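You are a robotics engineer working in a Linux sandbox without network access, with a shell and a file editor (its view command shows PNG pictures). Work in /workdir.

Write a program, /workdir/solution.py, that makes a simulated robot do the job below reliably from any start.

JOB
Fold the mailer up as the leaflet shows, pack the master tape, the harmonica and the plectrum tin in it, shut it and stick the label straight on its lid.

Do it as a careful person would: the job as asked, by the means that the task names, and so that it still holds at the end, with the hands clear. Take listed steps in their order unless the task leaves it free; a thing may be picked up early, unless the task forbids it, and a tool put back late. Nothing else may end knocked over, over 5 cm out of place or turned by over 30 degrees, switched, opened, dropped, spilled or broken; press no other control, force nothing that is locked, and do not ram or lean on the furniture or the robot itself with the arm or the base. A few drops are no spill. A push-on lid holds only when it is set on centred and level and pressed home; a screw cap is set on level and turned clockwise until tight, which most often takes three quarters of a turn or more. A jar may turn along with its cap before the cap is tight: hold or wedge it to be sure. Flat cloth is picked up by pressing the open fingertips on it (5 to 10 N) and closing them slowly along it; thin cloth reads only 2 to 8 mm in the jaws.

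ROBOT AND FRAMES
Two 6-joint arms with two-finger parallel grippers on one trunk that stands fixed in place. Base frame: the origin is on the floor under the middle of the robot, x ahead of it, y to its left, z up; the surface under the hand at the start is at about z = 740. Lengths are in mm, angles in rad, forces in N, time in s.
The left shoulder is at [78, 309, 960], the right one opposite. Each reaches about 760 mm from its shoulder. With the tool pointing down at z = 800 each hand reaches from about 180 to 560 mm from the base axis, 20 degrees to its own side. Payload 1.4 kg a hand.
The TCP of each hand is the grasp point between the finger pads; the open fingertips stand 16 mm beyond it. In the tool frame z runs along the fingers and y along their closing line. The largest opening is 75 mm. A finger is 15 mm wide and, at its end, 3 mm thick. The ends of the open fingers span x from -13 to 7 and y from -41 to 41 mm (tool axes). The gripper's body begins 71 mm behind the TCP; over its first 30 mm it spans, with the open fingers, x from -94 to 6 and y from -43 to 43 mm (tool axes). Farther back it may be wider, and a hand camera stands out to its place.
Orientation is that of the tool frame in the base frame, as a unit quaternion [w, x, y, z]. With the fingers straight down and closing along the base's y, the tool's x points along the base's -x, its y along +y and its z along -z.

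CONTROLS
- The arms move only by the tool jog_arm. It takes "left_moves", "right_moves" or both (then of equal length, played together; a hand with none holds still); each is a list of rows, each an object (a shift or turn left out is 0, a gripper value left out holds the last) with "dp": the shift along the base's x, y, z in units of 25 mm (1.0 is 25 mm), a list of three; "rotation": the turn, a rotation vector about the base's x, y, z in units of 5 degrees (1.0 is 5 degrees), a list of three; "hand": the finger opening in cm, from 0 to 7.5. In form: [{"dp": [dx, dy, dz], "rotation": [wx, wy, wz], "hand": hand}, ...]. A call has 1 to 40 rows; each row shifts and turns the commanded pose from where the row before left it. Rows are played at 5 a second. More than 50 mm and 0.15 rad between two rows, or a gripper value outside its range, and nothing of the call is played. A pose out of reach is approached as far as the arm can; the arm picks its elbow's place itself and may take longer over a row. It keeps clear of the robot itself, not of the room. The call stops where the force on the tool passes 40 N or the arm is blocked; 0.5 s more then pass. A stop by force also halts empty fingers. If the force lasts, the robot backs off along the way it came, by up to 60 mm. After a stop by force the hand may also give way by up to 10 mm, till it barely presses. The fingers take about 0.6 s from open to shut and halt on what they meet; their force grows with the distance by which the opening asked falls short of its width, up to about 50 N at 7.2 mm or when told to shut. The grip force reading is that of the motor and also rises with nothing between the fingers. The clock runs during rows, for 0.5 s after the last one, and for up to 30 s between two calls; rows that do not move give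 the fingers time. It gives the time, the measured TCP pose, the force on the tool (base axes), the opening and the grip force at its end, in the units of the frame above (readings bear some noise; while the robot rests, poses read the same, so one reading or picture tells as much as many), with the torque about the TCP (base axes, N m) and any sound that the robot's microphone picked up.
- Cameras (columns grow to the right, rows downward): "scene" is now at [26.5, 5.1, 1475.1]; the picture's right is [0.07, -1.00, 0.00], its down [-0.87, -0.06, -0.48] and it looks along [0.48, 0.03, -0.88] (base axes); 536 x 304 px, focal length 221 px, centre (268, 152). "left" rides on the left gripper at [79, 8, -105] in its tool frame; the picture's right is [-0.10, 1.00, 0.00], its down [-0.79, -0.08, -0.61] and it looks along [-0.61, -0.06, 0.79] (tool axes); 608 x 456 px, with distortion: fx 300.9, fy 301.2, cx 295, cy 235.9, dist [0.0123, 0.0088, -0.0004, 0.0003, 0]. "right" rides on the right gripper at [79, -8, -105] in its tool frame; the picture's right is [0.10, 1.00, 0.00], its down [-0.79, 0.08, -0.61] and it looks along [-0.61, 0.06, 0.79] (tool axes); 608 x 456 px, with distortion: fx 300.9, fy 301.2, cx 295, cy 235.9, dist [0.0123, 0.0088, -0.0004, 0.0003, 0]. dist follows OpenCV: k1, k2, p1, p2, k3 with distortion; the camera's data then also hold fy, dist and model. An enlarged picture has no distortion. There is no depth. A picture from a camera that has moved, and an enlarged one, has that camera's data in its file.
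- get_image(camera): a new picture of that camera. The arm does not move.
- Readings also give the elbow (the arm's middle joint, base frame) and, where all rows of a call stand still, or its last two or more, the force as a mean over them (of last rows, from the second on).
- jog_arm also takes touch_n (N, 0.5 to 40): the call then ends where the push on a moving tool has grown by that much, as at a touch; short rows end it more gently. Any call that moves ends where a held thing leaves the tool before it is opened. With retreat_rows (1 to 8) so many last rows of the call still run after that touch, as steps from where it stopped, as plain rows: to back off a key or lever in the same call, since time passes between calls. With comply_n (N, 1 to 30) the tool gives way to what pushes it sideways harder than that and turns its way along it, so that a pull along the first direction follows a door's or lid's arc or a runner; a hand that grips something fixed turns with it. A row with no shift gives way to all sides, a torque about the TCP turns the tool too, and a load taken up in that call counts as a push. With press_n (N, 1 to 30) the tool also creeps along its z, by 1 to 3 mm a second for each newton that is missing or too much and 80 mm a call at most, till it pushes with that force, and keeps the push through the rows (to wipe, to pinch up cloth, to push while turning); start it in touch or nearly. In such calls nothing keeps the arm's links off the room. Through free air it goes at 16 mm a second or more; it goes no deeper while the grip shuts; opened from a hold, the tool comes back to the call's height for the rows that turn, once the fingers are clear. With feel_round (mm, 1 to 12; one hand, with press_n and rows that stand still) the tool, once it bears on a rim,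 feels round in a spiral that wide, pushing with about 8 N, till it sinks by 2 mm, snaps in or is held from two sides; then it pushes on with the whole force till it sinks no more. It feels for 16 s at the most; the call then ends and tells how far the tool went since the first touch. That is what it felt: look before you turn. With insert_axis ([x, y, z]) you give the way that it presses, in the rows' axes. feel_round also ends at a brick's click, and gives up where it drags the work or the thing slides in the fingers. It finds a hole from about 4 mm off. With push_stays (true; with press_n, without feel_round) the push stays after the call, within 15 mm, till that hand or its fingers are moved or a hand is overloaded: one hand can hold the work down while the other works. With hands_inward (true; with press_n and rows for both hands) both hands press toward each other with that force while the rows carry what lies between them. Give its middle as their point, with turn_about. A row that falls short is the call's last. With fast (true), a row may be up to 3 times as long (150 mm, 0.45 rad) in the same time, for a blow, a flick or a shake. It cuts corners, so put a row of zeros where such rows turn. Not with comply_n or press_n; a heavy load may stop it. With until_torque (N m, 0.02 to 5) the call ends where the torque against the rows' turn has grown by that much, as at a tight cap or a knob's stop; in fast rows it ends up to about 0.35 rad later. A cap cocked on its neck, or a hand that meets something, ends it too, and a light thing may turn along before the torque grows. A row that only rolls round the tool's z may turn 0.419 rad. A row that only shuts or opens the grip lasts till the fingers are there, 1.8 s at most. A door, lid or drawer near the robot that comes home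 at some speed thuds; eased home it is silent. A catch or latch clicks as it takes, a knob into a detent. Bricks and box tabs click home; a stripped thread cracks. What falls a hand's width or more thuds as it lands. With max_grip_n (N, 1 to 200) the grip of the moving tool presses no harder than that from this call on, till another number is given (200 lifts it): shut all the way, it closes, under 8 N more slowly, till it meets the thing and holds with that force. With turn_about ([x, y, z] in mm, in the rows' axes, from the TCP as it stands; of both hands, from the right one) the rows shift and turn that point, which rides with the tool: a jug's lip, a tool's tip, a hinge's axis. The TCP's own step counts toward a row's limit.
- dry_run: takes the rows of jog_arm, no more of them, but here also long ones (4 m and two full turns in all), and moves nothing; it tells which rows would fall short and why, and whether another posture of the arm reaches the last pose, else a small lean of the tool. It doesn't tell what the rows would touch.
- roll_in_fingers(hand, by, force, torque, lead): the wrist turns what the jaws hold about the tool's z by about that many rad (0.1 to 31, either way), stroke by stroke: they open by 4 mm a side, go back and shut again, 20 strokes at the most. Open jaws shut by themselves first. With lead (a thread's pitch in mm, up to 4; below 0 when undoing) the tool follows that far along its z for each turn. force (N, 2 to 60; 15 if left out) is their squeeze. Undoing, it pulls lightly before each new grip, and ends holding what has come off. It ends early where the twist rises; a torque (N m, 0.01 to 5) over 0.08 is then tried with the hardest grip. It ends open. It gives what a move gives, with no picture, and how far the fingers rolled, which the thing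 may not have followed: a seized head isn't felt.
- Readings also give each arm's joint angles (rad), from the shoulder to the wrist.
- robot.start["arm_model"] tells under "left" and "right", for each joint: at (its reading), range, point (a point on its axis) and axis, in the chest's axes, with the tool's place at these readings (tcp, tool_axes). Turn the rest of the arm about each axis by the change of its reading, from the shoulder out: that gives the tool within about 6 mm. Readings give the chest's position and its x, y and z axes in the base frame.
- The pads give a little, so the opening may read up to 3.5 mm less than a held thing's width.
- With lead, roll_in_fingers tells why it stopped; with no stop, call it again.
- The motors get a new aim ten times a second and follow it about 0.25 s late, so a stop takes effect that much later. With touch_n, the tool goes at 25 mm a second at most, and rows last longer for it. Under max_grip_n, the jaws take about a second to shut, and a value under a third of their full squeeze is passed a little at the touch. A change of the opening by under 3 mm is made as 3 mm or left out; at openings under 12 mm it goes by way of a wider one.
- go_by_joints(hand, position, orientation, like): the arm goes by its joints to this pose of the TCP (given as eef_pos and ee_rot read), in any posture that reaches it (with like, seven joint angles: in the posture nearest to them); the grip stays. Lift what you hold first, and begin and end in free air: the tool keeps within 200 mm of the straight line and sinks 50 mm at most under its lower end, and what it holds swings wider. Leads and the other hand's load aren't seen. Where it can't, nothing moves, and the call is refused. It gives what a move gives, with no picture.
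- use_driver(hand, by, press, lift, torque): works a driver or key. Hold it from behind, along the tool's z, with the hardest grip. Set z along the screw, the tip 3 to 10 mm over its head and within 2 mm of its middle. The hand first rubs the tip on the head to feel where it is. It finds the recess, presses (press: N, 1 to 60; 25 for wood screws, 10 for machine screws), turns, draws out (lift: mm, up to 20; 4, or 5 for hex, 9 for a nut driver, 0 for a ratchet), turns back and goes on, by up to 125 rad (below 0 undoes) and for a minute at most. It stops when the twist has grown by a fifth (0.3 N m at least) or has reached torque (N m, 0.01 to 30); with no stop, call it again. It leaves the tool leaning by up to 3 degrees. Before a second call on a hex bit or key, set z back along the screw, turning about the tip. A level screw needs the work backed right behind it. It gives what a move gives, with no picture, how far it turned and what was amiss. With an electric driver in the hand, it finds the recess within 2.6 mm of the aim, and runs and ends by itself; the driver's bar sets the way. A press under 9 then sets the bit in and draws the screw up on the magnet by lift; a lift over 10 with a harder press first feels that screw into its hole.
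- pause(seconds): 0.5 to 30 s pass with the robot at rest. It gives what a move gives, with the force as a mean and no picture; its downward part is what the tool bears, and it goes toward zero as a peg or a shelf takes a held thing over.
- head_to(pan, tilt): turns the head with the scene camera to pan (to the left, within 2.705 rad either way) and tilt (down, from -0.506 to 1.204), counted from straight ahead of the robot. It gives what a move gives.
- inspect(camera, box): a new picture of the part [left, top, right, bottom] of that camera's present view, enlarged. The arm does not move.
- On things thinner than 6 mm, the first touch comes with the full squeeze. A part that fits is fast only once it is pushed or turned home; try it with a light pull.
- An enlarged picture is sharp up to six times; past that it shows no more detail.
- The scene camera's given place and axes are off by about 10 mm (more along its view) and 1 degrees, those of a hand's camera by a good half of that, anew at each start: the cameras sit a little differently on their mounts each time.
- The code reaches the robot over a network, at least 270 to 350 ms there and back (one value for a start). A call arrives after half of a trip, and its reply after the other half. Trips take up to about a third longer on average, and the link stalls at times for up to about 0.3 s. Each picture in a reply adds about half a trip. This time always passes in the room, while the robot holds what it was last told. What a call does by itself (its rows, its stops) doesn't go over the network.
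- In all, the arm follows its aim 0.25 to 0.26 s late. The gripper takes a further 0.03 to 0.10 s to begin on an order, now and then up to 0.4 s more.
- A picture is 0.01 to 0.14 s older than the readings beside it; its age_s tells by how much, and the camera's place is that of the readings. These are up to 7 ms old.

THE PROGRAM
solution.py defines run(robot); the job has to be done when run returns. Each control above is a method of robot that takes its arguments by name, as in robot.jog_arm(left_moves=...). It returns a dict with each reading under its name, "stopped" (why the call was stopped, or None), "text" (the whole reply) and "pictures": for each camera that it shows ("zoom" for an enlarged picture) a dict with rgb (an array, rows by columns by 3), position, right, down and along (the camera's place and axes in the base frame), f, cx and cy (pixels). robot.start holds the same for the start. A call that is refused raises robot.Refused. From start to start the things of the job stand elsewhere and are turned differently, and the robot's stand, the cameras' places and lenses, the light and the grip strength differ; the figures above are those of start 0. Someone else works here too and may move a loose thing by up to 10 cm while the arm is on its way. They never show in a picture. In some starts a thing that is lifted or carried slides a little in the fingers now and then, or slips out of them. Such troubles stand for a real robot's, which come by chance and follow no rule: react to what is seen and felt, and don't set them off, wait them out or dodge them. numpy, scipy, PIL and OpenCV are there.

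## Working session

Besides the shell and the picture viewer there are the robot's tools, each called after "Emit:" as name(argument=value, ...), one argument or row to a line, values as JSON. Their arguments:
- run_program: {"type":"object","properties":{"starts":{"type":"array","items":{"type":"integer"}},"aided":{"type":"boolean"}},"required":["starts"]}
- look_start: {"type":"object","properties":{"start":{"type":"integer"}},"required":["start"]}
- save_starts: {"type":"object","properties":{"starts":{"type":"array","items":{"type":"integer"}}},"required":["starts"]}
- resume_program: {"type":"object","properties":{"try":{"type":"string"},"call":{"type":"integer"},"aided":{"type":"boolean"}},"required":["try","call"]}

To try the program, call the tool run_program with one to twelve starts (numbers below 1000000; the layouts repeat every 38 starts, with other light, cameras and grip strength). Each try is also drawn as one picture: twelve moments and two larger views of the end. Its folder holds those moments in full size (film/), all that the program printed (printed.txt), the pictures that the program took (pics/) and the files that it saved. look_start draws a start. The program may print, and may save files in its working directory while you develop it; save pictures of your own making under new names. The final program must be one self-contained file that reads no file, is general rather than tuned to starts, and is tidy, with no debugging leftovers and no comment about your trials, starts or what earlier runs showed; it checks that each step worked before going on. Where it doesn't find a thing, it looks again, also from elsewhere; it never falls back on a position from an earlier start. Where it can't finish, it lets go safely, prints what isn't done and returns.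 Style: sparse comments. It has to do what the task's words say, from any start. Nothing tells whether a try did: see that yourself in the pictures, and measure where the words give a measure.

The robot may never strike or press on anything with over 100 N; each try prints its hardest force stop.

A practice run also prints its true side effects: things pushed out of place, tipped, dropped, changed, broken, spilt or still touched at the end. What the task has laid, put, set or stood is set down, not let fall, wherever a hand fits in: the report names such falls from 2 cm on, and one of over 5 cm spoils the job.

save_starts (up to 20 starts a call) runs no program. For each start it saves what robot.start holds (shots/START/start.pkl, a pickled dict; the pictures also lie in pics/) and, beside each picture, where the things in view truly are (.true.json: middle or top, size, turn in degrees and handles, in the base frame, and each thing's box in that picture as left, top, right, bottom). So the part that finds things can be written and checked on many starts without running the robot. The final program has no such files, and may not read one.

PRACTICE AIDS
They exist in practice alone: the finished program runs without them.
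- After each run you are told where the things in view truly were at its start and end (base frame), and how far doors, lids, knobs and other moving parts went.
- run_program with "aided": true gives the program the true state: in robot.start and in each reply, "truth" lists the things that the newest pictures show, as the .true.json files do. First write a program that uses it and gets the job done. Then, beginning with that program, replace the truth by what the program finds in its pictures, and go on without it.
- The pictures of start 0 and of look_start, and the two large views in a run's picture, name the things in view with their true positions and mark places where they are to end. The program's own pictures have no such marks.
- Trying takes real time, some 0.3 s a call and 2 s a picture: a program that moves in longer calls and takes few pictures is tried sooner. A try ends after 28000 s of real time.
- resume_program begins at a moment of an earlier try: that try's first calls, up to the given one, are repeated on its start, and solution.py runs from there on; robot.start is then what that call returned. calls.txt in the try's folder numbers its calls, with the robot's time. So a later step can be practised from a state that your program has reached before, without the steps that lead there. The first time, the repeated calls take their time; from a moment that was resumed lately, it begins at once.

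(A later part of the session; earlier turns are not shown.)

```bash
cd /workdir; cat cal.py task.py
```

```text
from plan import *


def calibrate_head(rig, m):
    """Fit the head camera and the flat blank to each other."""
    box, uv = m.T, rig.head.project(m.points())
    lo, hi = np.maximum(uv.min(0) - 8, 0), np.minimum(uv.max(0) + 8, rig.head.size)
    mid = (lo[1] + hi[1]) / 2
    views = [rig.look('scene', (lo[0], top, hi[0], bottom)) for top, bottom in ((lo[1], mid), (mid, hi[1]))]
    x, _, good, total = fit(views, lambda x: (box @ level(*x[:3], 0), {}, [v.T @ nudge(x[3:]) for v in views]),
                            [30, 30, 10, 6, 6, 10, .7, .7, .7], (30, 20, 12, 8, 5, 3, 3))
    log('head', x, good, total)
    if good < .6 * total or good < 150:
        return False
    rig.head_fix, rig.head.T, m.T = rig.head_fix @ nudge(x[3:]), rig.head.T @ nudge(x[3:]), box @ level(*x[:3], 0)
    return True


def viewing_pose(target, distance, R):
    return pose(np.array(target) - R @ (np.array([79, 0, -105]) + distance * np.array([-.61, 0, .79])), R)


def sight_blank(rig, a, box):
    view = rig.look(a.hand)
    A = view.T @ inv(a.mount)
    x, C, good, total = fit([view], lambda x: (box, {}, [A @ nudge(x) @ a.mount]), [12] * 3 + [4] * 3,
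                            (40, 30, 20, 10, 6, 4, 3, 3) if len(a.sightings) < 2 else (24, 14, 8, 4, 3, 3))
    log('sight', a.hand, x, good, total)
    if good > .6 * total and good > 90:
        a.sightings.append((a.q, a.slack, A @ nudge(x), np.linalg.cholesky(C + np.diag([.3] * 3 + [.07] * 3) ** 2)))
        refit_arm(a)


def sight_fingers(rig, a):
    """Find the open fingertips in the hand's own picture: that ties the camera to them."""
    view = rig.look(a.hand, (165, 160, 425, 290))
    points, ways = [], []
    for s in (-1, 1):
        edge = (np.array([(6, 5.7, -6), (6, 2.5, 14.5), (6, 0, 16), (-4, 0, 16), (-24, 0, -4)]) + (0, a.opening / 2, 0)) * (1, s, 1)
        for i, n in ((0, 8), (2, 4), (3, 8)):
            points += [edge[i] + (edge[i + 1] - edge[i]) * t for t in np.linspace(.2, .8, n)]
            ways += [unit(edge[i + 1] - edge[i]) * s] * n
    points, ways = np.array(points), np.array(ways)
    light, x = np.log(view.smooth.mean(-1) + 6), np.zeros(6)

    def pixels(x, p=points):
        return view.project(p, a.mount @ nudge(x * MODEL_SIGMA[12:18]))

    def misses(x):
        return np.sum((pixels(x) - seen) * n, 1)
    for reach in (36, 24, 14, 8, 4, 4):
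        uv = pixels(x)
        d = pixels(x, points + ways) - uv
        n = d[:, ::-1] * (-1, 1) / np.linalg.norm(d, axis=1, keepdims=True)
        steps = np.arange(-reach - 2, reach + 2.1, .5)
        profile = view.sample(light, uv[:, None] + steps[:, None] * n[:, None])
        rise = np.minimum(profile[:, 6:-2] - profile[:, 2:-6], 1) * (profile[:, :-8] < view.wood[2] - .35)
        seen, keep = uv + steps[4:-4][rise.argmax(1), None] * n, rise.max(1) > .12
        for _ in range(3):
            weights = keep / (2 + 8 * (misses(x) / reach) ** 2)
            x = least_squares(lambda x: np.r_[misses(x) * weights, x], x).x
    keep &= np.abs(misses(x)) < 2.5
    log('fingers', a.hand, x * MODEL_SIGMA[12:18], keep.sum(), len(keep))
    if keep.mean() > .8:
        a.fingers = (view.f, view.c, points[keep], seen[keep], n[keep])
        a.model[12:18] = x * MODEL_SIGMA[12:18]


def refit_arm(a):
    def errors(y):
        m = MODEL_MEAN + y * MODEL_SIGMA
        out = [y]
        if a.fingers:
            f, c, points, seen, n = a.fingers
            p = apply(inv(a.lens(m)), points)
            out.append(np.sum((p[:, :2] / p[:, 2:] * f + c - seen) * n, 1) / 4)
        for q, way, seen, L in a.sightings:
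            E = inv(seen) @ a.true_pose(q, way, m) @ a.lens(m) @ inv(a.mount)
            out.append(np.linalg.solve(L, np.r_[E[:3, 3], np.degrees(rotvec(E[:3, :3]))]))
        return np.concatenate(out)
    before = a.at
    result = least_squares(errors, (a.model - MODEL_MEAN) / MODEL_SIGMA, loss='soft_l1', f_scale=2.5, max_nfev=6)
    a.model = MODEL_MEAN + result.x * MODEL_SIGMA
    a.aim = a.at @ inv(before) @ a.aim
    return result.cost


def calibrate_arm(rig, m, a):
    """Look at the flat blank from many postures and fit the arm's errors."""
    centre, tree = apply(m.T, (0, 30, 0)), cKDTree(obstacles(rig))
    away = unit(centre - (60, 300 * a.side, TABLE))
    a.sightings = []
    for lean, tilt, roll, distance in ((0, 0, 0, 300), (10, 30, -50, 240), (-35, 20, -80, 230), (-40, -30, 10, 200),
                                       (0, -35, 70, 230), (-25, 10, 95, 220), (5, 40, 30, 230), (-5, -10, -30, 190),
                                       (-45, 35, 40, 210), (-20, -35, -70, 230)):
        for shrink, short in sorted(product((1, .8, .6, .4), (0, 50, 100, 150, 200)), key=lambda o: o[1] / 240 - o[0]):
            R = rz(np.arctan2(away[1], away[0])) @ rot((0, 1, 0), lean * shrink) @ rot((1, 0, 0), tilt * shrink) @ rot(UP, roll * shrink)
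            T = viewing_pose(centre - short * away, distance, R @ tool_axes(DOWN, (-1, 0, 0)))
            T[2, 3] += max(0, TABLE + 110 - apply(T, hand_points(0))[:, 2].min())
            if room_at(tree, a, T, margin=30) > 15 and (T[:3, :3] @ (-.61, 0, .79))[2] < -.55:
                go(rig, m, a, T, 0 if a.fingers else 75, rest=1)
                if not a.fingers:
                    sight_fingers(rig, a)
                sight_blank(rig, a, m.T)
                break
    go(rig, m, a, park_pose(a), rest=1)
    log('arm', a.hand, len(a.sightings), refit_arm(a), a.model[:18])
    return len(a.sightings) >= 5


def refine(m, views, free, slop):
    k = 3 + len(free)

    def state(x):
        angles = {**m.angles, **{n: m.angles.get(n, 0) + d for n, d in zip(free, x[3:])}}
        return m.T @ level(*x[:3], 0), angles, [v.T @ nudge(x[k + 6 * i:]) for i, v in enumerate(views)]
    loose = [s for i in range(len(views)) for s in ([1.5] * 3 + [.4] * 3 if i else [1] * 3 + [.1] * 3)]
    x, C, good, total = fit(views, state, [*slop, *free.values(), *loose], (30, 20, 12, 7, 4, 3))
    m.T, m.angles, _ = state(x)
    log('locate', m.T[:2, 3], yaw_of(m.T), {n: round(m.angles[n]) for n in free}, 'moved', x[:3], 'sd', np.sqrt(np.diag(C))[:k], good, total)
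    return good / max(total, 40)


def locate(rig, m, free=None, slop=(8, 8, 3), hands=HANDS):
    """Fit the mailer's place, and the angles of the free panels, to new pictures; returns how far it was from where it was thought."""
    for again in range(3):
        seen = Mailer(m.T, m.angles)
        if again:
            for a in rig.arms * (again - 1):
                go(rig, m, a, park_pose(a), rest=1)
            seek(rig.look('scene'), seen, 150, 60)
        if refine(seen, [rig.zoom(seen.points()), *map(rig.look, hands)], free or {}, slop) > .5:
            moved = np.linalg.norm(seen.points() - Mailer(m.T, seen.angles).points(), axis=1).max()
            m.T, m.angles = seen.T, seen.angles
            log('   truth', rig.truth.get('mailer', {}).get('centre'), rig.truth.get('mailer', {}).get('yaw'), rig.angles())
            return moved
    raise Failed('the mailer could not be made out')


def slide(rig, m, end, poses):
    for a, p in poses.items():
        go(rig, m, a, raised(p[0], 70), 0, rest=1)
    if locate(rig, m) < 20:
        drag(rig, poses)
        m.T = end
        stand_by(rig, m, *poses)
        locate(rig, m, slop=(20, 20, 8))


def slide_blank(rig, m, goal):
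    slide(rig, m, *press_spots(rig, m, slide_path(rig, m, goal)))


def slide_by_floor(rig, m, goal):
    path = [m.T, *slide_path(rig, m, goal)[:7]]
    touch = inv(m.T) @ tip_pose(apply(m.T, (0, -5, 2)), hand_axes(rig.left, 42))
    slide(rig, m, path[-1], {rig.left: [T @ touch for T in path]})


def bring(rig, m, mover, options, *steps):
    """Move the mailer until there is room round it for these steps."""
    goal, best = place_for(rig, m, options, *steps)
    for _ in range(12):
        shift, turn = gap(m.T, goal)
        if shift < 50 and turn < 9 and (shift < 8 and turn < 3 or place_for(rig, m, [(0, m.T)], *steps)[1] > min(best, 22) - 5):
            return
        mover(rig, m, goal)
    raise Failed('the mailer could not be slid into place')
from cal import *


def hold(rig, a, T, force=16):
    rig.move({a: raised(T, 14)}, speed=20)
    rig.move({a: [T, T]}, push={a: [DOWN * 0, DOWN * force]}, speed=6, rest=1)


def let_go(rig, a, *then):
    rig.move({a: [a.aim, raised(a.aim, 8), *then]}, push={a: [DOWN * 2, DOWN * 0]}, speed=20)


def flap_normal(F, angle):
    return F[:3, :3] @ polar(angle + 90, 1)


def over_edge(F, way, reach, y):
    return placed(F, (reach + 10, y, 70), flap_axes(9, -10, 7, way), EDGE * (1, way, 1))


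def get_under(rig, a, F, way, reach, y, squeeze):
    """Press a fingertip against the edge of a flat flap, lift the flap by friction and twist the tip under it."""
    tip, push = EDGE * (1, way, 1), -squeeze * F[:3, 0]

    def at(x, z, lean=9, twist=-10, spin=7):
        return placed(F, (x, y, z), flap_axes(lean, twist, spin, way), tip)

    def radius():
        return np.hypot(*apply(inv(F) @ a.at, tip)[::2])
    for lean in (9, 12, 6, 9, 14):
        rig.move({a: at(reach + 10, 16, lean)}, speed=20)
        rig.move({a: [at(reach + 8, z, lean) for z in (8, -.5)]}, speed=5)
        rig.move({a: at(reach, -.5, lean)}, push={a: push + DOWN}, rest=1)
        r = radius()
        steps = [(7, lean, -10, 7), (11, lean, 8, 7), (15, lean, 25, 2), (18, 19, 25, 2), (20, 28, 25, 2)]
        if abs(r - reach) < 10:
            rig.move({a: [at(np.sqrt(r * r - z * z), z, *turns) for z, *turns in steps]}, push={a: push}, speed=6, spin=6)
            log('under', r - reach, radius() - r, rig.angles())
            if radius() > r - 9:
                return rig.move({a: at(np.sqrt(r * r - 32 * 32), 32, 42, 25, 2)}, push={a: push * .7}, speed=6, spin=6)
        rig.move({a: [raised(a.aim, 6), at(reach + 15, 35)]}, push={a: 0 * UP}, speed=15)
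    raise Failed('a flap could not be lifted')


def sweep(rig, a, F, way, steps, **options):
    """Push a flap round its crease; a step is (angle, radius, place along the crease, lean, twist, force)."""
    poses = [placed(F, polar(angle, r, y, 2), flap_axes(lean, twist, 0, way)) for angle, r, y, lean, twist, _ in steps]
    rig.move({a: poses}, push={a: [flap_normal(F, s[0]) * s[5] for s in steps]}, **options)
    log('sweep', steps[-1], rig.angles())


def fold_back_wall(rig, m):
    L, R = rig.arms
    F = crease(m.T, 0, 56.5, 90)
    rest = tip_pose(apply(m.T, (0, -12, 2)), hand_axes(L, 55))
    go(rig, m, L, raised(rest, 70), 0)
    go(rig, m, R, over_edge(F, 1, 245, 5), 0)
    hold(rig, L, rest, 18)
    get_under(rig, R, F, 1, 245, 5, 6.5)
    sweep(rig, R, F, 1, [(14, 234, 5, 58, 22, 0), (24, 228, 5, 68, 20, 0), (36, 220, 5, 70, 15, 1), (50, 212, 5, 72, 15, 1), (63, 200, 5, 72, 15, 1)], speed=16)
    sweep(rig, R, F, 1, [(63, 130, 5, 72, 15, 1), (66, 62, 5, 68, 15, 3), (90, 60, 5, 56, 15, 5), (115, 60, 5, 48, 15, 7), (141, 60, 5, 42, 15, 10)], speed=12, rest=85)
    sweep(rig, R, F, 1, [(115, 60, 5, 48, 15, 3), (90, 60, 5, 56, 15, 0), (60, 70, 5, 62, 15, 0), (40, 140, 5, 55, 15, 0)], speed=15)
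    let_go(rig, L, raised(rest, 70))
    m.angles['back'] = 84


def fold_front_wall(rig, m):
    """Rock the blank back by its standing lid to get a finger under the front wall, then fold that."""
    L, R = rig.arms
    F, B = crease(m.T, 0, -56.5, -90), crease(m.T, 0, 56.5, 90)
    rest = tip_pose(apply(m.T, (35, 13, 2)), hand_axes(R, 3, 24))

    def lid(turned, r=220):
        return placed(B, polar(m.angles['back'] + turned, r, -25, -3), flap_axes(4, 22, 0, 1))

    def edge(r, z, lean=18):
        return placed(F, (r, -28, z), flap_axes(lean, 20, 0, -1))
    go(rig, m, L, edge(84, 50), 0)
    go(rig, m, R, lid(9, 270), 0)
    rig.move({R: lid(9), L: edge(84, 9)}, speed=20)
    rig.move({R: lid(-33)}, speed=10, rest=2)
    log('rocked', rig.angles()); rig.zoom(m.points())
    rig.move({L: edge(55, 9, 36)}, speed=10, spin=5)
    rig.move({R: [lid(0), lid(9, 270)]}, speed=12)
    go(rig, m, R, pose(m.T[:3, :3] @ (10, -22, 60)) @ rest)
    hold(rig, R, rest, 14)
    log('held', rig.angles())
    sweep(rig, L, F, -1, [(22, 57, -28, 46, 20, 2), (45, 57, -25, 52, 20, 3), (65, 56, -22, 52, 10, 3.5), (90, 56, -22, 53, 0, 4), (115, 56, -22, 54, 0, 6), (141, 56, -22, 55, 0, 10)], speed=10, rest=85)
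    sweep(rig, L, F, -1, [(115, 56, -22, 54, 0, 3), (90, 56, -22, 50, 0, 0), (60, 70, -22, 40, 0, 0), (60, 130, -22, 25, 0, 0)], speed=15)
    m.angles['front'] = 82
    stand_by(rig, m, L)
    let_go(rig, R, pose(m.T[:3, :3] @ (20, -5, 95)) @ rest)


def carry(rig, m, path):
    """Slide the mailer along by its front wall."""
    R = rig.right
    F = crease(m.T, 0, -56.5, -90)
    grasp = inv(m.T) @ placed(F, polar(m.angles['front'], 44, 40), flap_axes(3, 26, 0, -1))
    above = pose(-45 * grasp[:3, 2]) @ grasp
    go(rig, m, R, m.T @ above, 40)
    rig.move({R: m.T @ grasp}, speed=12, rest=1)
    rig.grip(R, 0, 3)
    log('pinch', R.opening, rig.angles())
    rig.move({R: [B @ grasp for B in path]}, speed=15, spin=5, rest=1)
    m.T = path[-1]
    rig.grip(R, 36, 2)
    rig.move({R: m.T @ above})


def side_frame(m, a):
    """The crease of the side wall on this arm's side; y runs toward the lid on the right, toward the front on the left."""
    return crease(m.T, -83.3 * a.side, 0, 90 + 90 * a.side)


def fold_ear(rig, m, a, end):
    F, way = side_frame(m, a), -a.side
    wall = m.angles['back' if end > 0 else 'front']
    root = 56.5 + 18 / np.tan(np.radians(wall))

    def at(angle, r=37, behind=3):
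        x, _, y = polar(angle, r, 0, behind)
        turns = ((53, 53, 50, 48), (15, 17, 27, 34), (0, -3, -17, -26)) if end > 0 else ((55,) * 4, (11, 18, 18, 5), (0,) * 4)
        lean, twist, spin = (np.interp(angle, (0, 60, 115, 154), v) for v in turns)
        return placed(F, (x - 3.3, (root - y) * end * way, 17), flap_axes(lean, twist, spin, way), (6 if end > 0 else np.interp(angle, (60, 120), (-4, 6)), 0, 16))

    def push(angle, force):
        x, _, y = polar(angle + 90, force)
        return F[:3, :3] @ (x, -y * end * way, 0)
    clear = 16 if end > 0 else 24
    go(rig, m, a, raised(at(0, 85, clear), 25), 0)
    rig.move({a: [at(0, 70, clear), at(0, 39, clear - 6)]}, speed=15)
    steps = [(0, 0), (20, 1), (45, 1.6), (70, 1.8), (95, 2), (120, 2.2), (154, 2.3)]
    rig.move({a: [at(angle) for angle, _ in steps]}, push={a: [push(*s) for s in steps]}, speed=9, rest=20)
    log('ear', rig.angles())
    rig.move({a: [at(120), at(95), at(70), raised(at(30, 80, 0), 15)]}, push={a: [push(120, 1), push(95, 0)]}, speed=15)
    m.angles[('bear' if end > 0 else 'fear') + a.hand[0].upper()] = 82
    log('ear', rig.angles())


def hold_floor(rig, m, a, x=-50, force=20):
    rest = tip_pose(apply(m.T, (x * a.side, -7, 2)), hand_axes(a, 36, 0, 90))
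    go(rig, m, a, pose(m.T[:3, :3] @ (-20 * a.side, -5, 60)) @ rest, 0)
    hold(rig, a, rest, force)


def roll_side_wall(rig, m, a):
    F, way = side_frame(m, a), -a.side
    y = -14 * way
    go(rig, m, a, over_edge(F, way, 145.4, 0), 0)
    get_under(rig, a, F, way, 145.4, 0, 6.5)
    sweep(rig, a, F, way, [(28, 134, 0, 58, 24, .5), (48, 128, y, 62, 22, .8), (70, 124, y, 60, 22, 1), (90, 121, y, 54, 25, 1)], speed=14)

    def jaws(angle, lean, opening, r=50):
        """The inner fingertip on the inner wall, which has turned by this angle from the upright."""
        top = polar(90, 71) + polar(90 + angle / 2, 6.8)
        return placed(F, top + polar(90 + angle, r, y, 1.5), flap_axes(lean, 25, 0, way), (1, way * opening / 2, 16))
    steps = [(22, 52, 40), (45, 48, 74), (70, 37, 74), (90, 28, 68), (112, 17, 58), (135, 10, 46), (158, 4, 29), (178, 0, 11)]
    rig.move({a: [jaws(*s) for s in steps]}, grip={a: [s[2] for s in steps]},
             push={a: [DOWN * np.interp(s[0], (45, 90, 135, 178), (1, 2, 2, 0)) for s in steps]}, speed=7, spin=4)
    rig.grip(a, 0, 4)
    log('squeezed', a.opening, rig.angles())
    m.angles.update({k + a.hand[0].upper(): 90 for k in ('outer', 'top', 'inner', 'fear', 'bear')})


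def astride(m, a, z):
    """The jaws over this arm's side wall, leaning so that the gripper's rail lies along its top."""
    return placed(side_frame(m, a), (-3.4, -16 * a.side, z), flap_axes(0, 41, 0, -a.side), (6, 0, 16))


def latch_side_wall(rig, m, a):
    before = rig.clicks
    rig.grip(a, 25, 2)
    rig.move({a: astride(m, a, 22)}, speed=8, rest=1)
    rig.grip(a, 0, 4)
    rig.grip(a, 0, 2, max_grip_n=6)
    rig.move({a: [astride(m, a, z) for z in (14, 8, 5)]}, push={a: [DOWN * f for f in (6, 10, 15)]}, speed=5, rest=2)
    log('latch', a.opening, rig.clicks - before, rig.angles())
    rig.move({a: astride(m, a, 8)}, push={a: DOWN * 10}, grip={a: 0}, rest=3, max_grip_n=200)
    m.angles.update(front=87, back=87)


def shift_by_wall(rig, m, a, goal):
    rig.move({a: astride(m, a, 10)}, push={a: 0 * UP})
    m.T = goal
    rig.move({a: astride(m, a, 10)}, speed=12, spin=4)
    rig.move({a: astride(m, a, 8)}, push={a: DOWN * 12}, rest=1)


def straighten_back(rig, m, a, x=-10):
    """Push the back wall upright from behind."""
    F, way = side_frame(m, a), -a.side

    def at(angle, x=x, lean=76, twist=7):
        y, _, z = polar(angle, 48, 0, 1.5)
        return placed(F, (x, (56.5 + y) * way, z), flap_axes(lean, twist, 4, way), (6, 0, 16))
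    start = m.angles['back'] - 13
    go(rig, m, a, at(start, 45, 62, 16), 0)
    rig.move({a: [at(start, 15), at(start), at(80), at(95)]}, push={a: [0 * UP, 0 * UP, -m.T[:3, 1], -3 * m.T[:3, 1]]}, speed=8, rest=8)
    log('straight', rig.angles())
    rig.move({a: [at(85), at(76), at(68)]}, push={a: [-m.T[:3, 1], 0 * UP]}, speed=4)
    rig.move({a: [at(68, 15), at(68, 45, 62, 16)]}, speed=15)
    m.angles['back'] = 83
    log('straight', rig.angles())


def straighten_front(rig, m, a):
    F, y = crease(m.T, 0, -56.5, -90), -58 * a.side
    start = m.angles['front'] - 14
    go(rig, m, a, placed(F, polar(start, 90, y), flap_axes(30, 15, 0, a.side)), 0)
    sweep(rig, a, F, a.side, [(start, 55, y, 30, 15, 0), (94, 55, y, 26, 15, 2.5)], speed=8, rest=12)
    sweep(rig, a, F, a.side, [(65, 55, y, 30, 15, 0), (65, 90, y, 30, 15, 0)], speed=10)
    m.angles['front'] = 83
```

```bash
cd /workdir; cat lid.py pack.py label.py
```

```text
from task import *


def lid_frame(m):
    """At the lid's hinge: x to the right, y along the lid, z toward its inner side."""
    return m.T @ panel_poses(m.angles)['lid'] @ pose((0, 127.2, .5))


def leave_wall(rig, m, a):
    rig.move({a: astride(m, a, 14)}, push={a: 0 * UP}, speed=8)
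    rig.grip(a, 34, 2)
    rig.move({a: pose(m.T[:3, :3] @ (0, -55, 90)) @ a.aim}, speed=20)


def lid_grasp(m, back=0):
    way = np.array([np.cos(np.radians(25)), -np.sin(np.radians(25)), 0])
    return placed(lid_frame(m), np.array([-55, 48, 0]) - back * way, tool_axes(way, (0, -1, 0)))


def pinch_lid(rig, m):
    L = rig.left
    go(rig, m, L, lid_grasp(m, 95), 45)
    rig.move({L: lid_grasp(m)}, speed=15, rest=1)
    rig.grip(L, 0, 4)
    log('lid pinch', L.opening, rig.angles())


def fold_tuck(rig, m):
    L, R = rig.arms
    F = lid_frame(m) @ pose((0, 110, 0))

    def at(angle, r=52, behind=2, x=25):
        y, _, z = polar(angle, r, 0, behind)
        return tip_pose(apply(F, (x, y, z)), hand_axes(R, np.interp(angle, (0, 90), (45, 30)), np.interp(angle, (0, 45, 90, 130), (4, 4, 20, 45)), 20), (6, 0, 16))

    def push(angle, force):
        y, _, z = polar(angle + 90, force)
        return F[:3, :3] @ (0, y, z)
    go(rig, m, R, at(0, 58, 15, 105), 0)
    rig.move({R: at(0, 52, 14)}, speed=15)
    steps = [(0, 0), (12, 3), (28, 5), (45, 5), (70, 4), (90, 4), (108, 4)]
    rig.move({R: [at(angle) for angle, _ in steps]}, push={R: [push(*s) for s in steps], L: [-push(*s) for s in steps]}, speed=9, rest=20)
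    log('tuck', rig.angles())
    rig.move({R: [at(85), at(60), at(45), at(35, 80, 20)]}, push={R: [push(85, 1), 0 * UP], L: 0 * UP}, speed=15)
    m.angles['tuck'] = 61
    log('tuck', rig.angles())


def fold_wing(rig, m, a, give):
    """Fold a wing in; its crease gives forward by up to so many mm."""
    way, other = -a.side, rig.arms[a is rig.left]

    def at(angle, r=44, behind=2, u=62):
        lean, twist, spin = (np.interp(angle, (0, 30, 60, 115, 154), v) for v in ((64, 64, 62, 62, 66), (14, 36, 34, 30, 34), (0, 0, -3, -17, -26)))
        x, _, z = polar(angle, r, 0, behind + max(0, twist - angle) * .4)
        F = lid_frame(m) @ pose((0, 0, give * np.interp(angle, (0, 25, 95, 125, 155), (0, .85, 1, .3, -.8))))
        return tip_pose(apply(F, ((72.3 + x) * way, u, z)), side_frame(m, a)[:3, :3] @ flap_axes(lean, twist, spin, way), (6, 0, 16))

    def push(angle, force):
        x, _, z = polar(angle + 82, force)
        return lid_frame(m)[:3, :3] @ (x * way, 0, z)
    go(rig, m, a, at(0, 95, 12, 80), 0)
    rig.move({a: [at(0, 80, 12, 70), at(0, 44, 8)]}, speed=15)
    steps = [(0, 0), (12, 1.5), (28, 2.5), (45, 3), (70, 3.5), (95, 3.5), (120, 3.5), (140, 3.5), (156, 3.5)]
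    brace = other.push
    rig.move({a: [at(angle) for angle, _ in steps]}, push={a: [push(*s) for s in steps], other: [brace - .7 * push(*s) for s in steps]}, speed=8, rest=20)
    log('wing', rig.angles())
    rig.move({a: [at(120), at(95), at(70), at(30, 90, 0, 70)]}, push={a: [push(120, 1), 0 * UP], other: brace}, speed=15)
    m.angles['wing' + a.hand[0].upper()] = 85
    log('wing', rig.angles())


def front_grasp(m, a, back=0):
    T = placed(crease(m.T, 0, -56.5, -90), polar(m.angles['front'], 46, -30 * a.side), flap_axes(3, 42, 0, a.side))
    return T @ pose((0, 0, -back))


def pinch_front(rig, m, a):
    go(rig, m, a, front_grasp(m, a, 55), 36)
    rig.move({a: front_grasp(m, a)}, speed=12, rest=1)
    rig.grip(a, 0, 3)
    rig.move({}, push={a: DOWN * 6}, rest=1)
    log('front pinch', a.opening, rig.angles())


def release(rig, a, opening, back):
    rig.move({}, push={a: 0 * UP}, grip={a: opening}, rest=2)
    rig.move({a: a.aim @ pose((0, 0, -back))}, speed=20)


def hold_wall_top(rig, m, a):
    """One fingertip presses on the side wall's top; the other, against its outer face, keeps it on the rim."""
    def at(x, z):
        return placed(side_frame(m, a), (x, 8 * a.side, z), flap_axes(50, 5, 0, -a.side), (1, -a.side * 4.5, 16))
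    go(rig, m, a, at(25, 90), 9)
    rig.move({a: [at(10, 73), at(-5, 73)]}, speed=6, rest=1)
    rig.move({a: at(-5, 71)}, push={a: DOWN * 18}, rest=1)
    log('top', rig.angles())


def shut_lid(rig, m):
    """With the jaws over the lid's front edge, one finger brings the lid down and the other steers the tuck flap in."""
    L = rig.left

    def point(angle, r, behind=0.):
        z, _, y = polar(angle, r, 0, behind)
        return np.array([0, -y, z])

    def jaws(tip, lean, y):
        return placed(m.T, tip + (5, 58, 72.5), rx(np.radians(lean)) @ ry(-.7) @ tool_axes(DOWN, (-1, 0, 0)), (5, y, 16))

    def on_tuck(lid, tuck, lean, r, on_flap, on_lid=0):
        return jaws(point(lid, 110) + point(lid + tuck, r, 2), lean, -24), m.T[:3, :3] @ (point(lid + tuck + 90, on_flap) + point(lid + 90, on_lid))

    def on_lid(lid, u, lean, force):
        return jaws(point(lid, u, 2), lean, 24), m.T[:3, :3] @ point(lid + 90, force)
    steps = [on_tuck(0, 38, 22, 35, 0), on_tuck(0, 61, 16, 33, 0), on_tuck(5, 72, 10, 33, .8), on_tuck(9, 86, 5, 33, 2), on_tuck(8, 97, 0, 33, 2.7), on_tuck(7, 106, 0, 35, 3),
             on_tuck(15, 109, 2, 40, 2.8, 1.5), on_tuck(22, 111, 4, 41, 2.8, 2.5), on_tuck(30, 112, 7, 41, 2.8, 2.8), on_tuck(38, 113, 10, 41, 2.8, 3), on_tuck(45, 114, 14, 40, 2.8, 3),
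             on_tuck(52, 114, 17, 39, 2.8, 3), on_tuck(59, 114, 20, 37, 2.8, 3), on_tuck(66, 114, 24, 35, 2.8, 3), on_tuck(71, 114, 26, 33, 2.8, 3)]
    go(rig, m, L, pose(m.T[:3, :3] @ (-20, 0, 20)) @ steps[0][0], 48)
    rig.lead(L, steps, speed=8, spin=4)
    steps = [on_lid(73, 76, 12, 3.5), on_lid(81, 82, 3, 4), on_lid(90, 88, -3, 6)]
    for T, push in steps:
        rig.move({L: T}, push={L: push}, speed=8, spin=4)
        log(apply(L.at, TIP) - apply(L.aim, TIP), rig.angles())
    rig.move({}, push={L: DOWN * 9}, rest=15); log(rig.angles())
    m.angles['lid'] = 90
    let_go(rig, L, raised(L.aim, 70)); log(rig.angles())
from lid import *

CORNER = np.array([6, 0, 16.])
LYING = TABLE + 12


def grasp_of(thing):
    """The hand in the frame of a thing that it holds across its width."""
    lean = 15 if thing is HARMONICA else 35
    return tip_pose((0, 0, 1.5 - thing.size[2] / 2), ry(-np.radians(lean)) @ tool_axes(DOWN, (-1, 0, 0)), CORNER)


def round_tray(rig, m):
    return np.vstack([m.cloud(), obstacles(rig, 'tray')])


def facing(rig, tree, thing, T):
    """The room for taking a thing, and its frame, end for end if that suits the hand better."""
    def room(T):
        G = T @ grasp_of(thing)
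        return min(ROOM, *(room_at(tree, rig.right, P, thing.size[1] + 20) for P in (G, backed(G, 75), raised(G, 45))))
    return max(((room(F), F) for F in (T, T @ level(0, 0, 180, 0))), key=lambda o: o[0] + (o[1][:2, 0] @ unit(T[:2, 3] - (60, -300))))


def pull_tray(rig, m, grasp, goal):
    R, start = rig.right, rig.tray
    go(rig, m, R, backed(start @ grasp, 50), 22)
    rig.move({R: [backed(start @ grasp, 15), start @ grasp]}, push={R: [0 * UP, DOWN]}, speed=9, rest=1)
    rig.grip(R, 0, 3)
    log('rim', R.opening)
    rig.move({R: goal @ grasp}, speed=10, spin=3, rest=2)
    note_tray(rig, goal)
    rig.grip(R, 18, 2)
    rig.move({R: backed(goal @ grasp, 50)}, push={R: 0 * UP}, speed=15)


def plan_tray(rig, m, goals, things=()):
    """To which of the goals the tray should go for these things on it to be in reach, and how to hold it on the way."""
    start = rig.tray

    def work(rig, m, grasp, goal):
        outline = apply(goal, filled(corners(TRAY)))
        if things:
            rig.note(min(on_table(rig, goal[:3, 3]) - 50, outline[:, 0].min() - 160, rig.tree.query(outline)[0].min()))
        for thing, T in things:
            rig.note(facing(rig, rig.tree, thing, goal @ inv(start) @ T)[0])
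        pull_tray(rig, m, grasp, goal)
    grasps = [(lean / 8, tip_pose((0, 147.5 * end, -2.5), rz(turn) @ ry(-np.radians(lean)) @ tool_axes(DOWN, (-1, 0, 0)), CORNER))
              for end, turn, lean in product((-1, 1), (0, np.pi), (0, 25))]
    options = [(cost + gap(goal, start)[0] / 15, (grasp, goal)) for (cost, grasp), goal in product(grasps, goals)]
    return choose(rig, m, work, options, round_tray(rig, m))


def within_reach(rig, m, thing, T):
    """The thing's frame for taking it; the tray is pulled first if the hand has no room where it lies."""
    room, T = facing(rig, cKDTree(round_tray(rig, m)), thing, T)
    log('reach', thing.name, room)
    if room < 12 and np.all(np.abs(apply(inv(rig.tray), T[:3, 3])[:2]) < (70, 150)):
        shifts = product(range(-180, 121, 20), range(-90, 91, 30))
        (grasp, goal), better = plan_tray(rig, m, [pose((x, y, 0)) @ rig.tray for x, y in shifts], [(thing, T)])
        log('tray', (goal - rig.tray)[:2, 3], better)
        if better > room + 3:
            T = goal @ inv(rig.tray) @ T
            pull_tray(rig, m, grasp, goal)
            return facing(rig, cKDTree(round_tray(rig, m)), thing, T)[1]
    return T


def pick(rig, m, thing, T):
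    R, grasp = rig.right, grasp_of(thing)
    for _ in range(4):
        T = within_reach(rig, m, thing, T)
        go(rig, m, R, backed(T @ grasp, 75), 75, rest=1)
        seen, match, share = spot(rig.look('right'), thing, LYING, T[:3, 3], 130)
        seen = seen @ level(0, 0, 180 * (seen[:3, 0] @ T[:3, 0] < 0), 0)
        shift, T = gap(seen, T), seen
        log('item', thing.name, T[:3, 3], yaw_of(T), match, share, np.array(shift), rig.truth.get(thing.name, {}).get('centre'))
        if match < .35:
            raise Failed('the %s is no longer where it was' % thing.name)
        if shift[0] < 18 and shift[1] < 12:
            break
    rig.move({R: [backed(T @ grasp, 45), backed(T @ grasp, 25)]}, grip={R: min(75, thing.size[1] + 26)}, speed=15)
    rig.move({R: T @ grasp}, speed=8, rest=1)
    rig.show(R, 'at item')
    rig.grip(R, 0, 6, max_grip_n=25)
    R.load = apply(inv(grasp), filled(corners(thing)))
    rig.move({R: [raised(T @ grasp, z) for z in (12, 45)]}, speed=12, rest=1)
    log('grip', R.opening)
    check_grip(R, thing)


def check_grip(a, thing):
    if not -4.5 < a.opening - thing.size[1] < 3:
        raise Failed('the %s is not in the hand' % thing.name)


def put_in(rig, m, thing, height):
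    R = rig.right
    place = level(0, 3, 90, 3 + height + thing.size[2] / 2)
    if thing is HARMONICA:
        place = level(0, 4, 180, 6 + height + thing.size[2] / 2) @ pose((0, 0, 0), rot((1, 0, 0), -15))

    def at(z):
        return raised(m.T @ place, z) @ grasp_of(thing)
    above = 88 - height
    go(rig, m, R, pose(-25 * m.T[:3, 1]) @ at(above + 10), rest=1)
    check_grip(R, thing)
    locate(rig, m, hands=())
    rig.look('right')
    rig.move({R: [at(above), at(25)]}, speed=12, rest=1)
    rig.move({R: at(-1)}, speed=6, rest=1)
    rig.show(R, 'down'); log(rig.truth.get(thing.name))
    R.load = R.load[:0]
    rig.grip(R, thing.size[1] + 9, max_grip_n=200)
    rig.move({R: [at(20), at(above), pose(-25 * m.T[:3, 1]) @ at(above + 10)]}, speed=14, rest=1)
    T, match, share = spot(rig.look('right'), thing, TABLE + 3 + height + thing.size[2] / 2, m.T[:3, 3], 70)
    log('in box', (inv(m.T) @ T)[:3, 3], yaw_of(inv(m.T) @ T), match, share, rig.truth.get(thing.name))
from pack import *


def bent(angle):
    """The label's near end, turned up about the feeder's lip."""
    return pose((0, -15, 0), rx(-np.radians(angle))) @ pose((0, 15, 0))


def label_grasp(slant, flip):
    """The hand in the frame of the label's near end."""
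    return tip_pose((0, -30, 0), rz(np.radians(slant)) @ tool_axes((0, 1, 0), (flip, 0, 0)))


def label_place(box):
    return box @ level(21, -1, 0, 71)


def take_label(rig, m, grasp, pitch):
    L = rig.left

    def at(y, z):
        return rig.label @ pose((0, y, z)) @ bent(pitch) @ grasp
    go(rig, m, L, at(-35, -2), 40, rest=1)
    rig.look('left')
    rig.move({L: [at(-15, -2), at(2, -2)]}, speed=7, rest=1)
    rig.move({L: at(0, 0)}, grip={L: 0}, rest=4)
    rig.look('left')
    rig.move({L: [at(0, 12), at(8, 36), at(8, 75), at(-20, 100)]}, speed=7)
    L.load = apply(inv(grasp) @ bent(8), filled(corners(LABEL)))


def plan_label(rig, m):
    """How to hold the label, and how steeply at the feeder and at the lid."""
    def work(rig, m, grasp, up, down):
        take_label(rig, m, grasp, up)
        rig.move({rig.left: [label_place(m.T) @ pose((0, y, z)) @ bent(down) @ grasp for y, z in ((15, 65), (2, 13), (-35, 9), (-55, 35))]})
    options = [(abs(slant) / 8 + abs(up - 25) / 3 + abs(down - 25) / 3, (label_grasp(slant, flip), up, down))
               for slant, flip, up, down in product(range(-50, 31, 5), (-1, 1), (15, 25, 35, 45), (20, 25, 35))]
    plan, room = choose(rig, m, work, options, np.vstack([m.cloud(), obstacles(rig, 'feeder')]))
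    log('label plan', plan[0][:3, 2], plan[0][0, 0], plan[1:], room)
    return plan


def lay_label(rig, m, grasp, pitch):
    L, R = rig.arms
    touch = 75 * np.sin(np.radians(pitch + 7))

    def at(y, z):
        return label_place(m.T) @ pose((0, y, z)) @ bent(pitch) @ grasp
    ahead = 75 - 75 * np.cos(np.radians(pitch + 7))
    go(rig, m, L, at(ahead, touch + 20), rest=1)
    for _ in range(2):
        view = rig.zoom(apply(label_place(m.T), block((-70, 70), (-70, 70), (0, 60))), 0)
        held = L.at @ inv(grasp)
        T, share = fit_block(view, LABEL, lambda x: held @ level(*x[:3], 0) @ bent(8 + x[3]), (8, 4, 6, 2))
        slip = inv(held) @ T
        log('held label', slip[:3, 3], yaw_of(slip), share, T[:3, 3], yaw_of(T), rig.truth.get('label'))
        grasp = inv(level(*slip[:2, 3], yaw_of(slip), 0)) @ grasp
        rig.move({L: at(ahead, touch + 20)}, speed=8, rest=1)
    rig.move({L: [at(ahead, touch), at(ahead * .55, touch * .65), at(2, 13)]}, speed=5, rest=1); rig.watch('low')
    rest = tip_pose(apply(label_place(m.T), (3, 30, 0)), hand_axes(R, 35, 0, 70))
    go(rig, m, R, raised(rest, 45), 0)
    hold(rig, R, rest, 6); rig.watch('press')
    L.load = L.load[:0]
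    rig.move({L: at(2, 16)}, grip={L: 12}, rest=3)
    rig.move({L: [at(-12, 11), at(-35, 9), at(-55, 35)]}, speed=6); rig.watch('back')
    stand_by(rig, m, L)
    let_go(rig, R, raised(rest, 40))


def press_label(rig, m):
    R = rig.right

    def at(y, z=0):
        return tip_pose(apply(label_place(m.T), (0, y, z)), m.T[:3, :3] @ rz(np.pi / 2) @ hand_axes(R, 0, 15))
    go(rig, m, R, at(30, 40), 28)
    for y in (30, 0, -30):
        hold(rig, R, at(y), 8)
        rig.move({}, rest=4, push={R: R.push}); rig.watch('dab')
        let_go(rig, R, at(y, 14))
    rig.move({R: at(-30, 50)})
```

```bash
cd /workdir; cat job.py devrun.py dev2.py lg.sh ends.sh rr.py ed.py sv.py mont.py
```

```text
from label import *

HEAD_POSES = ((0, 1.), (.4, .9), (-.4, .9))


def find(rig, thing, z, near=None):
    """Look for a thing: near a place, then over the whole table with the head turned this way and that."""
    for head in (None,) * (near is not None) + HEAD_POSES:
        turned = head not in (None, HEAD_POSES[0])
        if head:
            near, reach = search(rig.turn_head(*head) if turned else rig.look('scene'), thing, z, MIDDLE, 550)[0][:3, 3], 30
        else:
            reach = 140
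        size = reach + max(thing.size) / 2
        T, match, share = spot(rig.zoom((*near[:2], z) + block((-size, size), (-size, size), (0,)), 4), thing, z, near, reach)
        log('find', thing.name, T[:3, 3], yaw_of(T), match, share, [rig.truth.get(thing.name, {}).get(k) for k in ('centre', 'yaw')])
        if turned:
            rig.turn_head(*HEAD_POSES[0])
        if match > .45:
            return T
    raise Failed('the %s was not found' % thing.name)


def find_blank(rig, m):
    for head in HEAD_POSES:
        m.T = level(*MIDDLE, 0)
        if seek(rig.turn_head(*head), m, 350, 180) > .4 and calibrate_head(rig, m):
            return rig.turn_head(*HEAD_POSES[0])
    raise Failed('the mailer was not found')


def look_round(rig, m):
    rig.swing({a: park_pose(a) for a in rig.arms}, grip={a: 75 for a in rig.arms}, rest=2)
    survey(rig, find_blank(rig, m))
    log('table', rig.table[1] + MIDDLE, rig.table[2] + MIDDLE, 'leaflet', rig.things['leaflet'][:, 0].min(initial=9e3))
    note_tray(rig, find(rig, TRAY, TABLE + 8))
    note_label(rig, find(rig, LABEL, TABLE + 75))
    for a in rig.arms:
        sight_fingers(rig, a)
        for _ in range(3):
            if calibrate_arm(rig, m, a) & (locate(rig, m, hands=()) < 6):
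                break
        else:
            raise Failed('the %s hand could not see the blank well enough' % a.hand)


def back_wall(rig, m):
    bring(rig, m, slide_blank, places(408, 71, 179), fold_back_wall)
    fold_back_wall(rig, m)
    stand_by(rig, m)
    locate(rig, m, dict(back=20, lid=8))


def front_wall(rig, m):
    bring(rig, m, slide_by_floor, places(408, 31, 179), fold_front_wall)
    fold_front_wall(rig, m)
    stand_by(rig, m)
    locate(rig, m, dict(back=5, lid=5, front=20))


def right_work(rig, m):
    L, R = rig.arms
    hold_floor(rig, m, L)
    fold_ear(rig, m, R, -1)
    fold_ear(rig, m, R, 1)
    m.angles.update(back=m.angles['back'] - 8, front=m.angles['front'] - 8)
    straighten_back(rig, m, R)
    straighten_front(rig, m, R)
    roll_side_wall(rig, m, R)
    latch_side_wall(rig, m, R)
    let_go(rig, L, pose(m.T[:3, :3] @ (-20, -5, 60)) @ L.aim)
    stand_by(rig, m, L)


def right_wall(rig, m):
    go(rig, m, rig.left, park_pose(rig.left))
    carry(rig, m, slide_path(rig, m, place_for(rig, m, places(430, -3, -91), right_work)[0]))
    stand_by(rig, m)
    locate(rig, m, dict(back=5, lid=5, front=5), (12, 12, 6))
    right_work(rig, m)


def left_work(rig, m):
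    L, R = rig.arms
    fold_ear(rig, m, L, -1)
    fold_ear(rig, m, L, 1)
    roll_side_wall(rig, m, L)
    latch_side_wall(rig, m, L)


def left_wall(rig, m):
    L, R = rig.arms
    shift_by_wall(rig, m, R, place_for(rig, m, places(433, -93, -92), left_work, lambda rig, m: leave_wall(rig, m, rig.left), fold_flaps, shut)[0])
    locate(rig, m, hands=())
    left_work(rig, m)
    leave_wall(rig, m, L)
    leave_wall(rig, m, R)
    stand_by(rig, m)
    m.angles.update(front=88, back=88)
    locate(rig, m, dict(lid=8))


def pack_things(rig, m):
    R, home = rig.right, rig.tray
    for thing, height in ((TAPE, 0), (HARMONICA, 16), (TIN, 34)):
        go(rig, m, R, park_pose(R), 75, rest=1)
        note_tray(rig, find(rig, TRAY, TABLE + 8, rig.tray[:3, 3]))
        pick(rig, m, thing, find(rig, thing, LYING, rig.tray[:3, 3]))
        put_in(rig, m, thing, height)
    if np.linalg.norm((home - rig.tray)[:2, 3]) > 25:
        home = home @ level(0, 0, 180 * (home[:3, 0] @ rig.tray[:3, 0] < 0), 0)
        pull_tray(rig, m, *plan_tray(rig, m, [home])[0])
    stand_by(rig, m)
    locate(rig, m, dict(lid=8))


def fold_flaps(rig, m):
    L, R = rig.arms
    pinch_lid(rig, m)
    fold_tuck(rig, m)
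    fold_wing(rig, m, R, 0)
    pinch_front(rig, m, R)
    release(rig, L, 45, 95)
    fold_wing(rig, m, L, 13)
    release(rig, R, 36, 55)
    stand_by(rig, m)


def shut(rig, m):
    R = rig.right
    hold_wall_top(rig, m, R)
    shut_lid(rig, m)
    let_go(rig, R, raised(R.aim, 50))
    stand_by(rig, m)


def close(rig, m):
    fold_flaps(rig, m)
    locate(rig, m, dict(lid=8, tuck=8))
    shut(rig, m)
    locate(rig, m, dict(lid=8))


def stick_label(rig, m):
    L, R = rig.arms
    go(rig, m, L, park_pose(L), rest=1)
    note_label(rig, find(rig, LABEL, TABLE + 75, rig.label[:3, 3]))
    grasp, up, down = plan_label(rig, m)
    take_label(rig, m, grasp, up)
    lay_label(rig, m, grasp, down)
    press_label(rig, m)
    stand_by(rig, m)
    T, match, share = spot(rig.zoom(m.points()), LABEL, TABLE + 72, m.T[:3, 3], 60)
    log('label', (inv(m.T) @ T)[:3, 3], yaw_of(inv(m.T) @ T), match, share)


STEPS = [look_round, back_wall, front_wall, right_wall, left_wall, pack_things, close, stick_label]
import sys, traceback
from dev2 import *
import room, plan, cal, task, lid, pack, label, job
from job import *
for mod in (room, plan, cal, task, lid, pack, label, job): mod.log=log
def main(robot, resume=None, until=None, steps=None):
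    names=[f.__name__ for f in job.STEPS]
    if resume:
        g,e=DevRig.restore(robot,*resume); m=e['m']; first=names.index(resume[1])+1
    else:
        g=DevRig(robot); m=Mailer(level(*MIDDLE,0)); first=0
    try:
        for f in steps or job.STEPS[first:names.index(until)+1 if until else None]:
            log('==',f.__name__); f(g,m); g.checkpoint(f.__name__,m=m)
    except Failed as e:
        log('FAILED',e,[f'{x.name}:{x.lineno}' for x in traceback.extract_tb(e.__traceback__)[1:]])
        g.zoom(m.points()); log(g.angles())
    except Exception: log('CRASH',traceback.format_exc())
    finally: g.dump()
import pickle, os, time, sys
import rig as R_
from rig import *
np.set_printoptions(precision=1, suppress=True, linewidth=200)
def log(*a):
    f=sys._getframe(1)
    if type(f.f_locals.get('rig')).__name__=='Rehearsal': return
    with open('log.txt', 'a') as f: print(*[round(float(x),2) if isinstance(x,(float,np.floating)) else x for x in a], file=f)
R_.log=log
SHORT={'mailer front wall':'front','mailer back wall':'back','mailer lid':'lid','mailer tuck flap':'tuck'}
for s_,n_ in (('left','L'),('right','R')):
    for a_,b_ in (('outer wall','outer'),('wall top','top'),('inner wall','inner'),('front ear','fear'),('back ear','bear'),('lid wing','wing')): SHORT[f'mailer {s_} {a_}']=b_+n_
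def rundir(run):
    import glob
    return f'/workdir/runs/{run}' if os.path.isdir(f'/workdir/runs/{run}') else sorted(glob.glob(f'/workdir/runs/{run}*'))[-1]
class DevRig(Rig):
    def __init__(self, robot):
        self.n=0; self.rec=[]; self.truth={t['name']:t for t in robot.start.get('truth',[])}; self.views=[]
        super().__init__(robot)
    def call(self,name,**k):
        r=super().call(name,**k); self.n+=1
        for t in r.get('truth',[]): self.truth[t['name']]=dict(t,n=self.n)
        if r.get('stopped'): log('STOPPED',self.n,r['stopped'])
        if name=='jog_arm':
            for l in r['text'].split('\n'):
                if not l.startswith(('stops so far','stopped in','truth','time','left_','right_','chest','head','left joints','right joints')): log('  TEXT',self.n,l[:200])
        return r
    def look(self,*a,**k):
        v=super().look(*a,**k)
        self.views.append(dict(n=self.n,cam=a[0],T=v.T.copy(),f=v.f,c=v.c,k=v.k,rgb=v.rgb,hidden=v.hidden,wood=v.wood,truth=dict(self.truth),arms=[(x.at,x.opening,x.q) for x in self.arms]))
        return v
    def play(self,*a,**k):
        try: super().play(*a,**k)
        finally: self.note()
    def note(self):
        import check
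        A=[check.arm_balls(x.hand,x.at,x.opening) for x in self.arms]; d=check.ball_gap(A[0][0],A[1][0]); mg=[np.degrees(min((x.q-Q_LOW).min(),(Q_HIGH-x.q).min())) for x in self.arms]
        if d<30 or min(mg)<4: log('  TIGHT',self.n,'hands',round(d),'joint margins',np.array(mg))
        self.rec.append(dict(n=self.n,t=self.reply['time'],arms=[dict(q=x.q,lag=x.lag,at=x.at,aim=x.aim,felt=x.felt,push=x.push,way=x.way,cmd=x.command) for x in self.arms],reply={a:b for a,b in self.reply.items() if a not in('pictures','truth')}))
    def show(self,a,tag=''):
        log(tag,self.n,a.hand[0],'tip',apply(a.at,TIP),'err',apply(a.at,TIP)-apply(a.aim,TIP),'lag',np.degrees(a.lag),'F',a.felt,'open',a.opening)
    def watch(self,tag): pass
    def angles(self):
        return ' '.join(f"{SHORT[n]}={t['now']}" for n, t in sorted(self.truth.items()) if 'now' in t and n in SHORT and t.get('n',0)>=self.n-1 and abs(t['now'])>.15)
    def dump(self):
        pickle.dump(self.rec,open('rec.pkl','wb')); pickle.dump(self.views,open('views.pkl','wb'))
    def checkpoint(self,tag,**extra):
        d={k:v for k,v in self.__dict__.items() if k not in('robot','rec','views')}
        pickle.dump((d,extra),open(f'cp_{tag}.pkl','wb')); log('CHECKPOINT',tag,'call',self.n,'t',self.reply['time'])
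    @classmethod
    def restore(cls,robot,run,tag):
        import glob
        d,extra=pickle.load(open(rundir(run)+f'/cp_{tag}.pkl','rb'))
        self=cls.__new__(cls); self.__dict__.update(d); self.robot=robot; self.rec=[]; self.views=[]
        for a in self.arms: a.lost=True
        return self,extra
def load_view(d):
    v=View(dict(rgb=d['rgb'],position=d['T'][:3,3],right=d['T'][:3,0],down=d['T'][:3,1],along=d['T'][:3,2],f=d['f'][0],fy=d['f'][1],cx=d['c'][0]+.5,cy=d['c'][1]+.5,dist=d['k']))
    v.hidden=d['hidden']; v.wood=d.get('wood'); return v

def tool_at(box,point,z,x,tip=TIP):
    R=box[:3,:3]@tool_axes(z,x)
    return pose(apply(box,point)-R@np.array(tip,float),R)
#!/bin/bash
d=runs/$1; [ -n "$1" -a -d $d ] || d=$(ls -d runs/${1}* | tail -1); echo $d; grep -v ^travel $d/log.txt | sed -E 's/ (fear|bear|outer|top|inner)[LR]=[-0-9.]+//g'
#!/bin/bash
# ends.sh RUN N: last N log lines of each start
for d in runs/${1}*; do echo "#### $d"; grep -v '^travel' $d/log.txt | grep -v '^sight' | tail -${2:-4} | cut -c1-${3:-230}; done
import sys,pickle,glob
from dev2 import *
d=rundir(sys.argv[1]); rec=pickle.load(open(d+'/rec.pkl','rb')); a,b=int(sys.argv[2]),int(sys.argv[3]); hs=sys.argv[4] if len(sys.argv)>4 else 'lr'
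for r in rec:
    if a<=r['n']<=b:
        print(r['n'],round(r['t']),*[f"| {h} tip{apply(x['at'],TIP).round().astype(int)} e{(apply(x['at'],TIP)-apply(x['aim'],TIP)).round().astype(int)} lag{np.degrees(x['lag']).round(1)} F{x['felt'].round().astype(int)} p{x['push'].round().astype(int)}" for h,x in zip('lr',r['arms']) if h in hs])
def sub(f,a,b,n=1):
    s=open(f).read(); assert s.count(a)>=1,(f,a); open(f,'w').write(s.replace(a,b) if n==0 else s.replace(a,b,n))
def cut(f,a,b,new):
    s=open(f).read(); i=s.index(a); j=len(s) if b is None else s.index(b,i+1); open(f,'w').write(s[:i]+new+s[j:])
"""sv.py RUN n1 n2 ...: draw model on stored views (indices), pose from truth or given"""
import sys,glob,pickle
from dev2 import *
from room import *
def draw(v,m,col=(255,255,0)):
    img=v.rgb.copy(); img[v.hidden>0]=img[v.hidden>0]*.7
    for p in m.outlines(): cv2.polylines(img,[(v.project(p)*8).round().astype('i4')],True,col,1,cv2.LINE_AA,3)
    return img
def views(run):
    return pickle.load(open(rundir(run)+'/views.pkl','rb'))
import sys,pickle
from PIL import Image, ImageDraw
def montage(ims,cols,w,out,labels=None):
    h=max(int(w*i.height/i.width) for i in ims)
    M=Image.new('RGB',(cols*w,h*((len(ims)+cols-1)//cols)))
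    for k,i in enumerate(ims):
        j=i.resize((w,int(w*i.height/i.width)),Image.LANCZOS)
        if labels: ImageDraw.Draw(j).text((3,3),str(labels[k]),fill='yellow')
        M.paste(j,((k%cols)*w,(k//cols)*h))
    M.save(out)
if __name__=='__main__':
    import glob
    import os; d='runs/'+sys.argv[1]; d=d if os.path.isdir(d) else sorted(glob.glob(d+'*'))[-1]
    fs=sorted(f for f in glob.glob(d+'/pics/*.png') if '/000_' not in f)
    cols=int(sys.argv[2]); w=int(sys.argv[3])
    if len(sys.argv)>4:
        sel=eval(f'list(range({len(fs)}))[{sys.argv[4]}]') if ':' in sys.argv[4] else [int(x) for x in sys.argv[4].split(',')]
    else: sel=list(range(len(fs)))
    montage([Image.open(fs[i]) for i in sel],cols,w,'view/a.png',[f'{i} '+fs[i].split('/')[-1][:-4] for i in sel]); print(d,len(fs))
```

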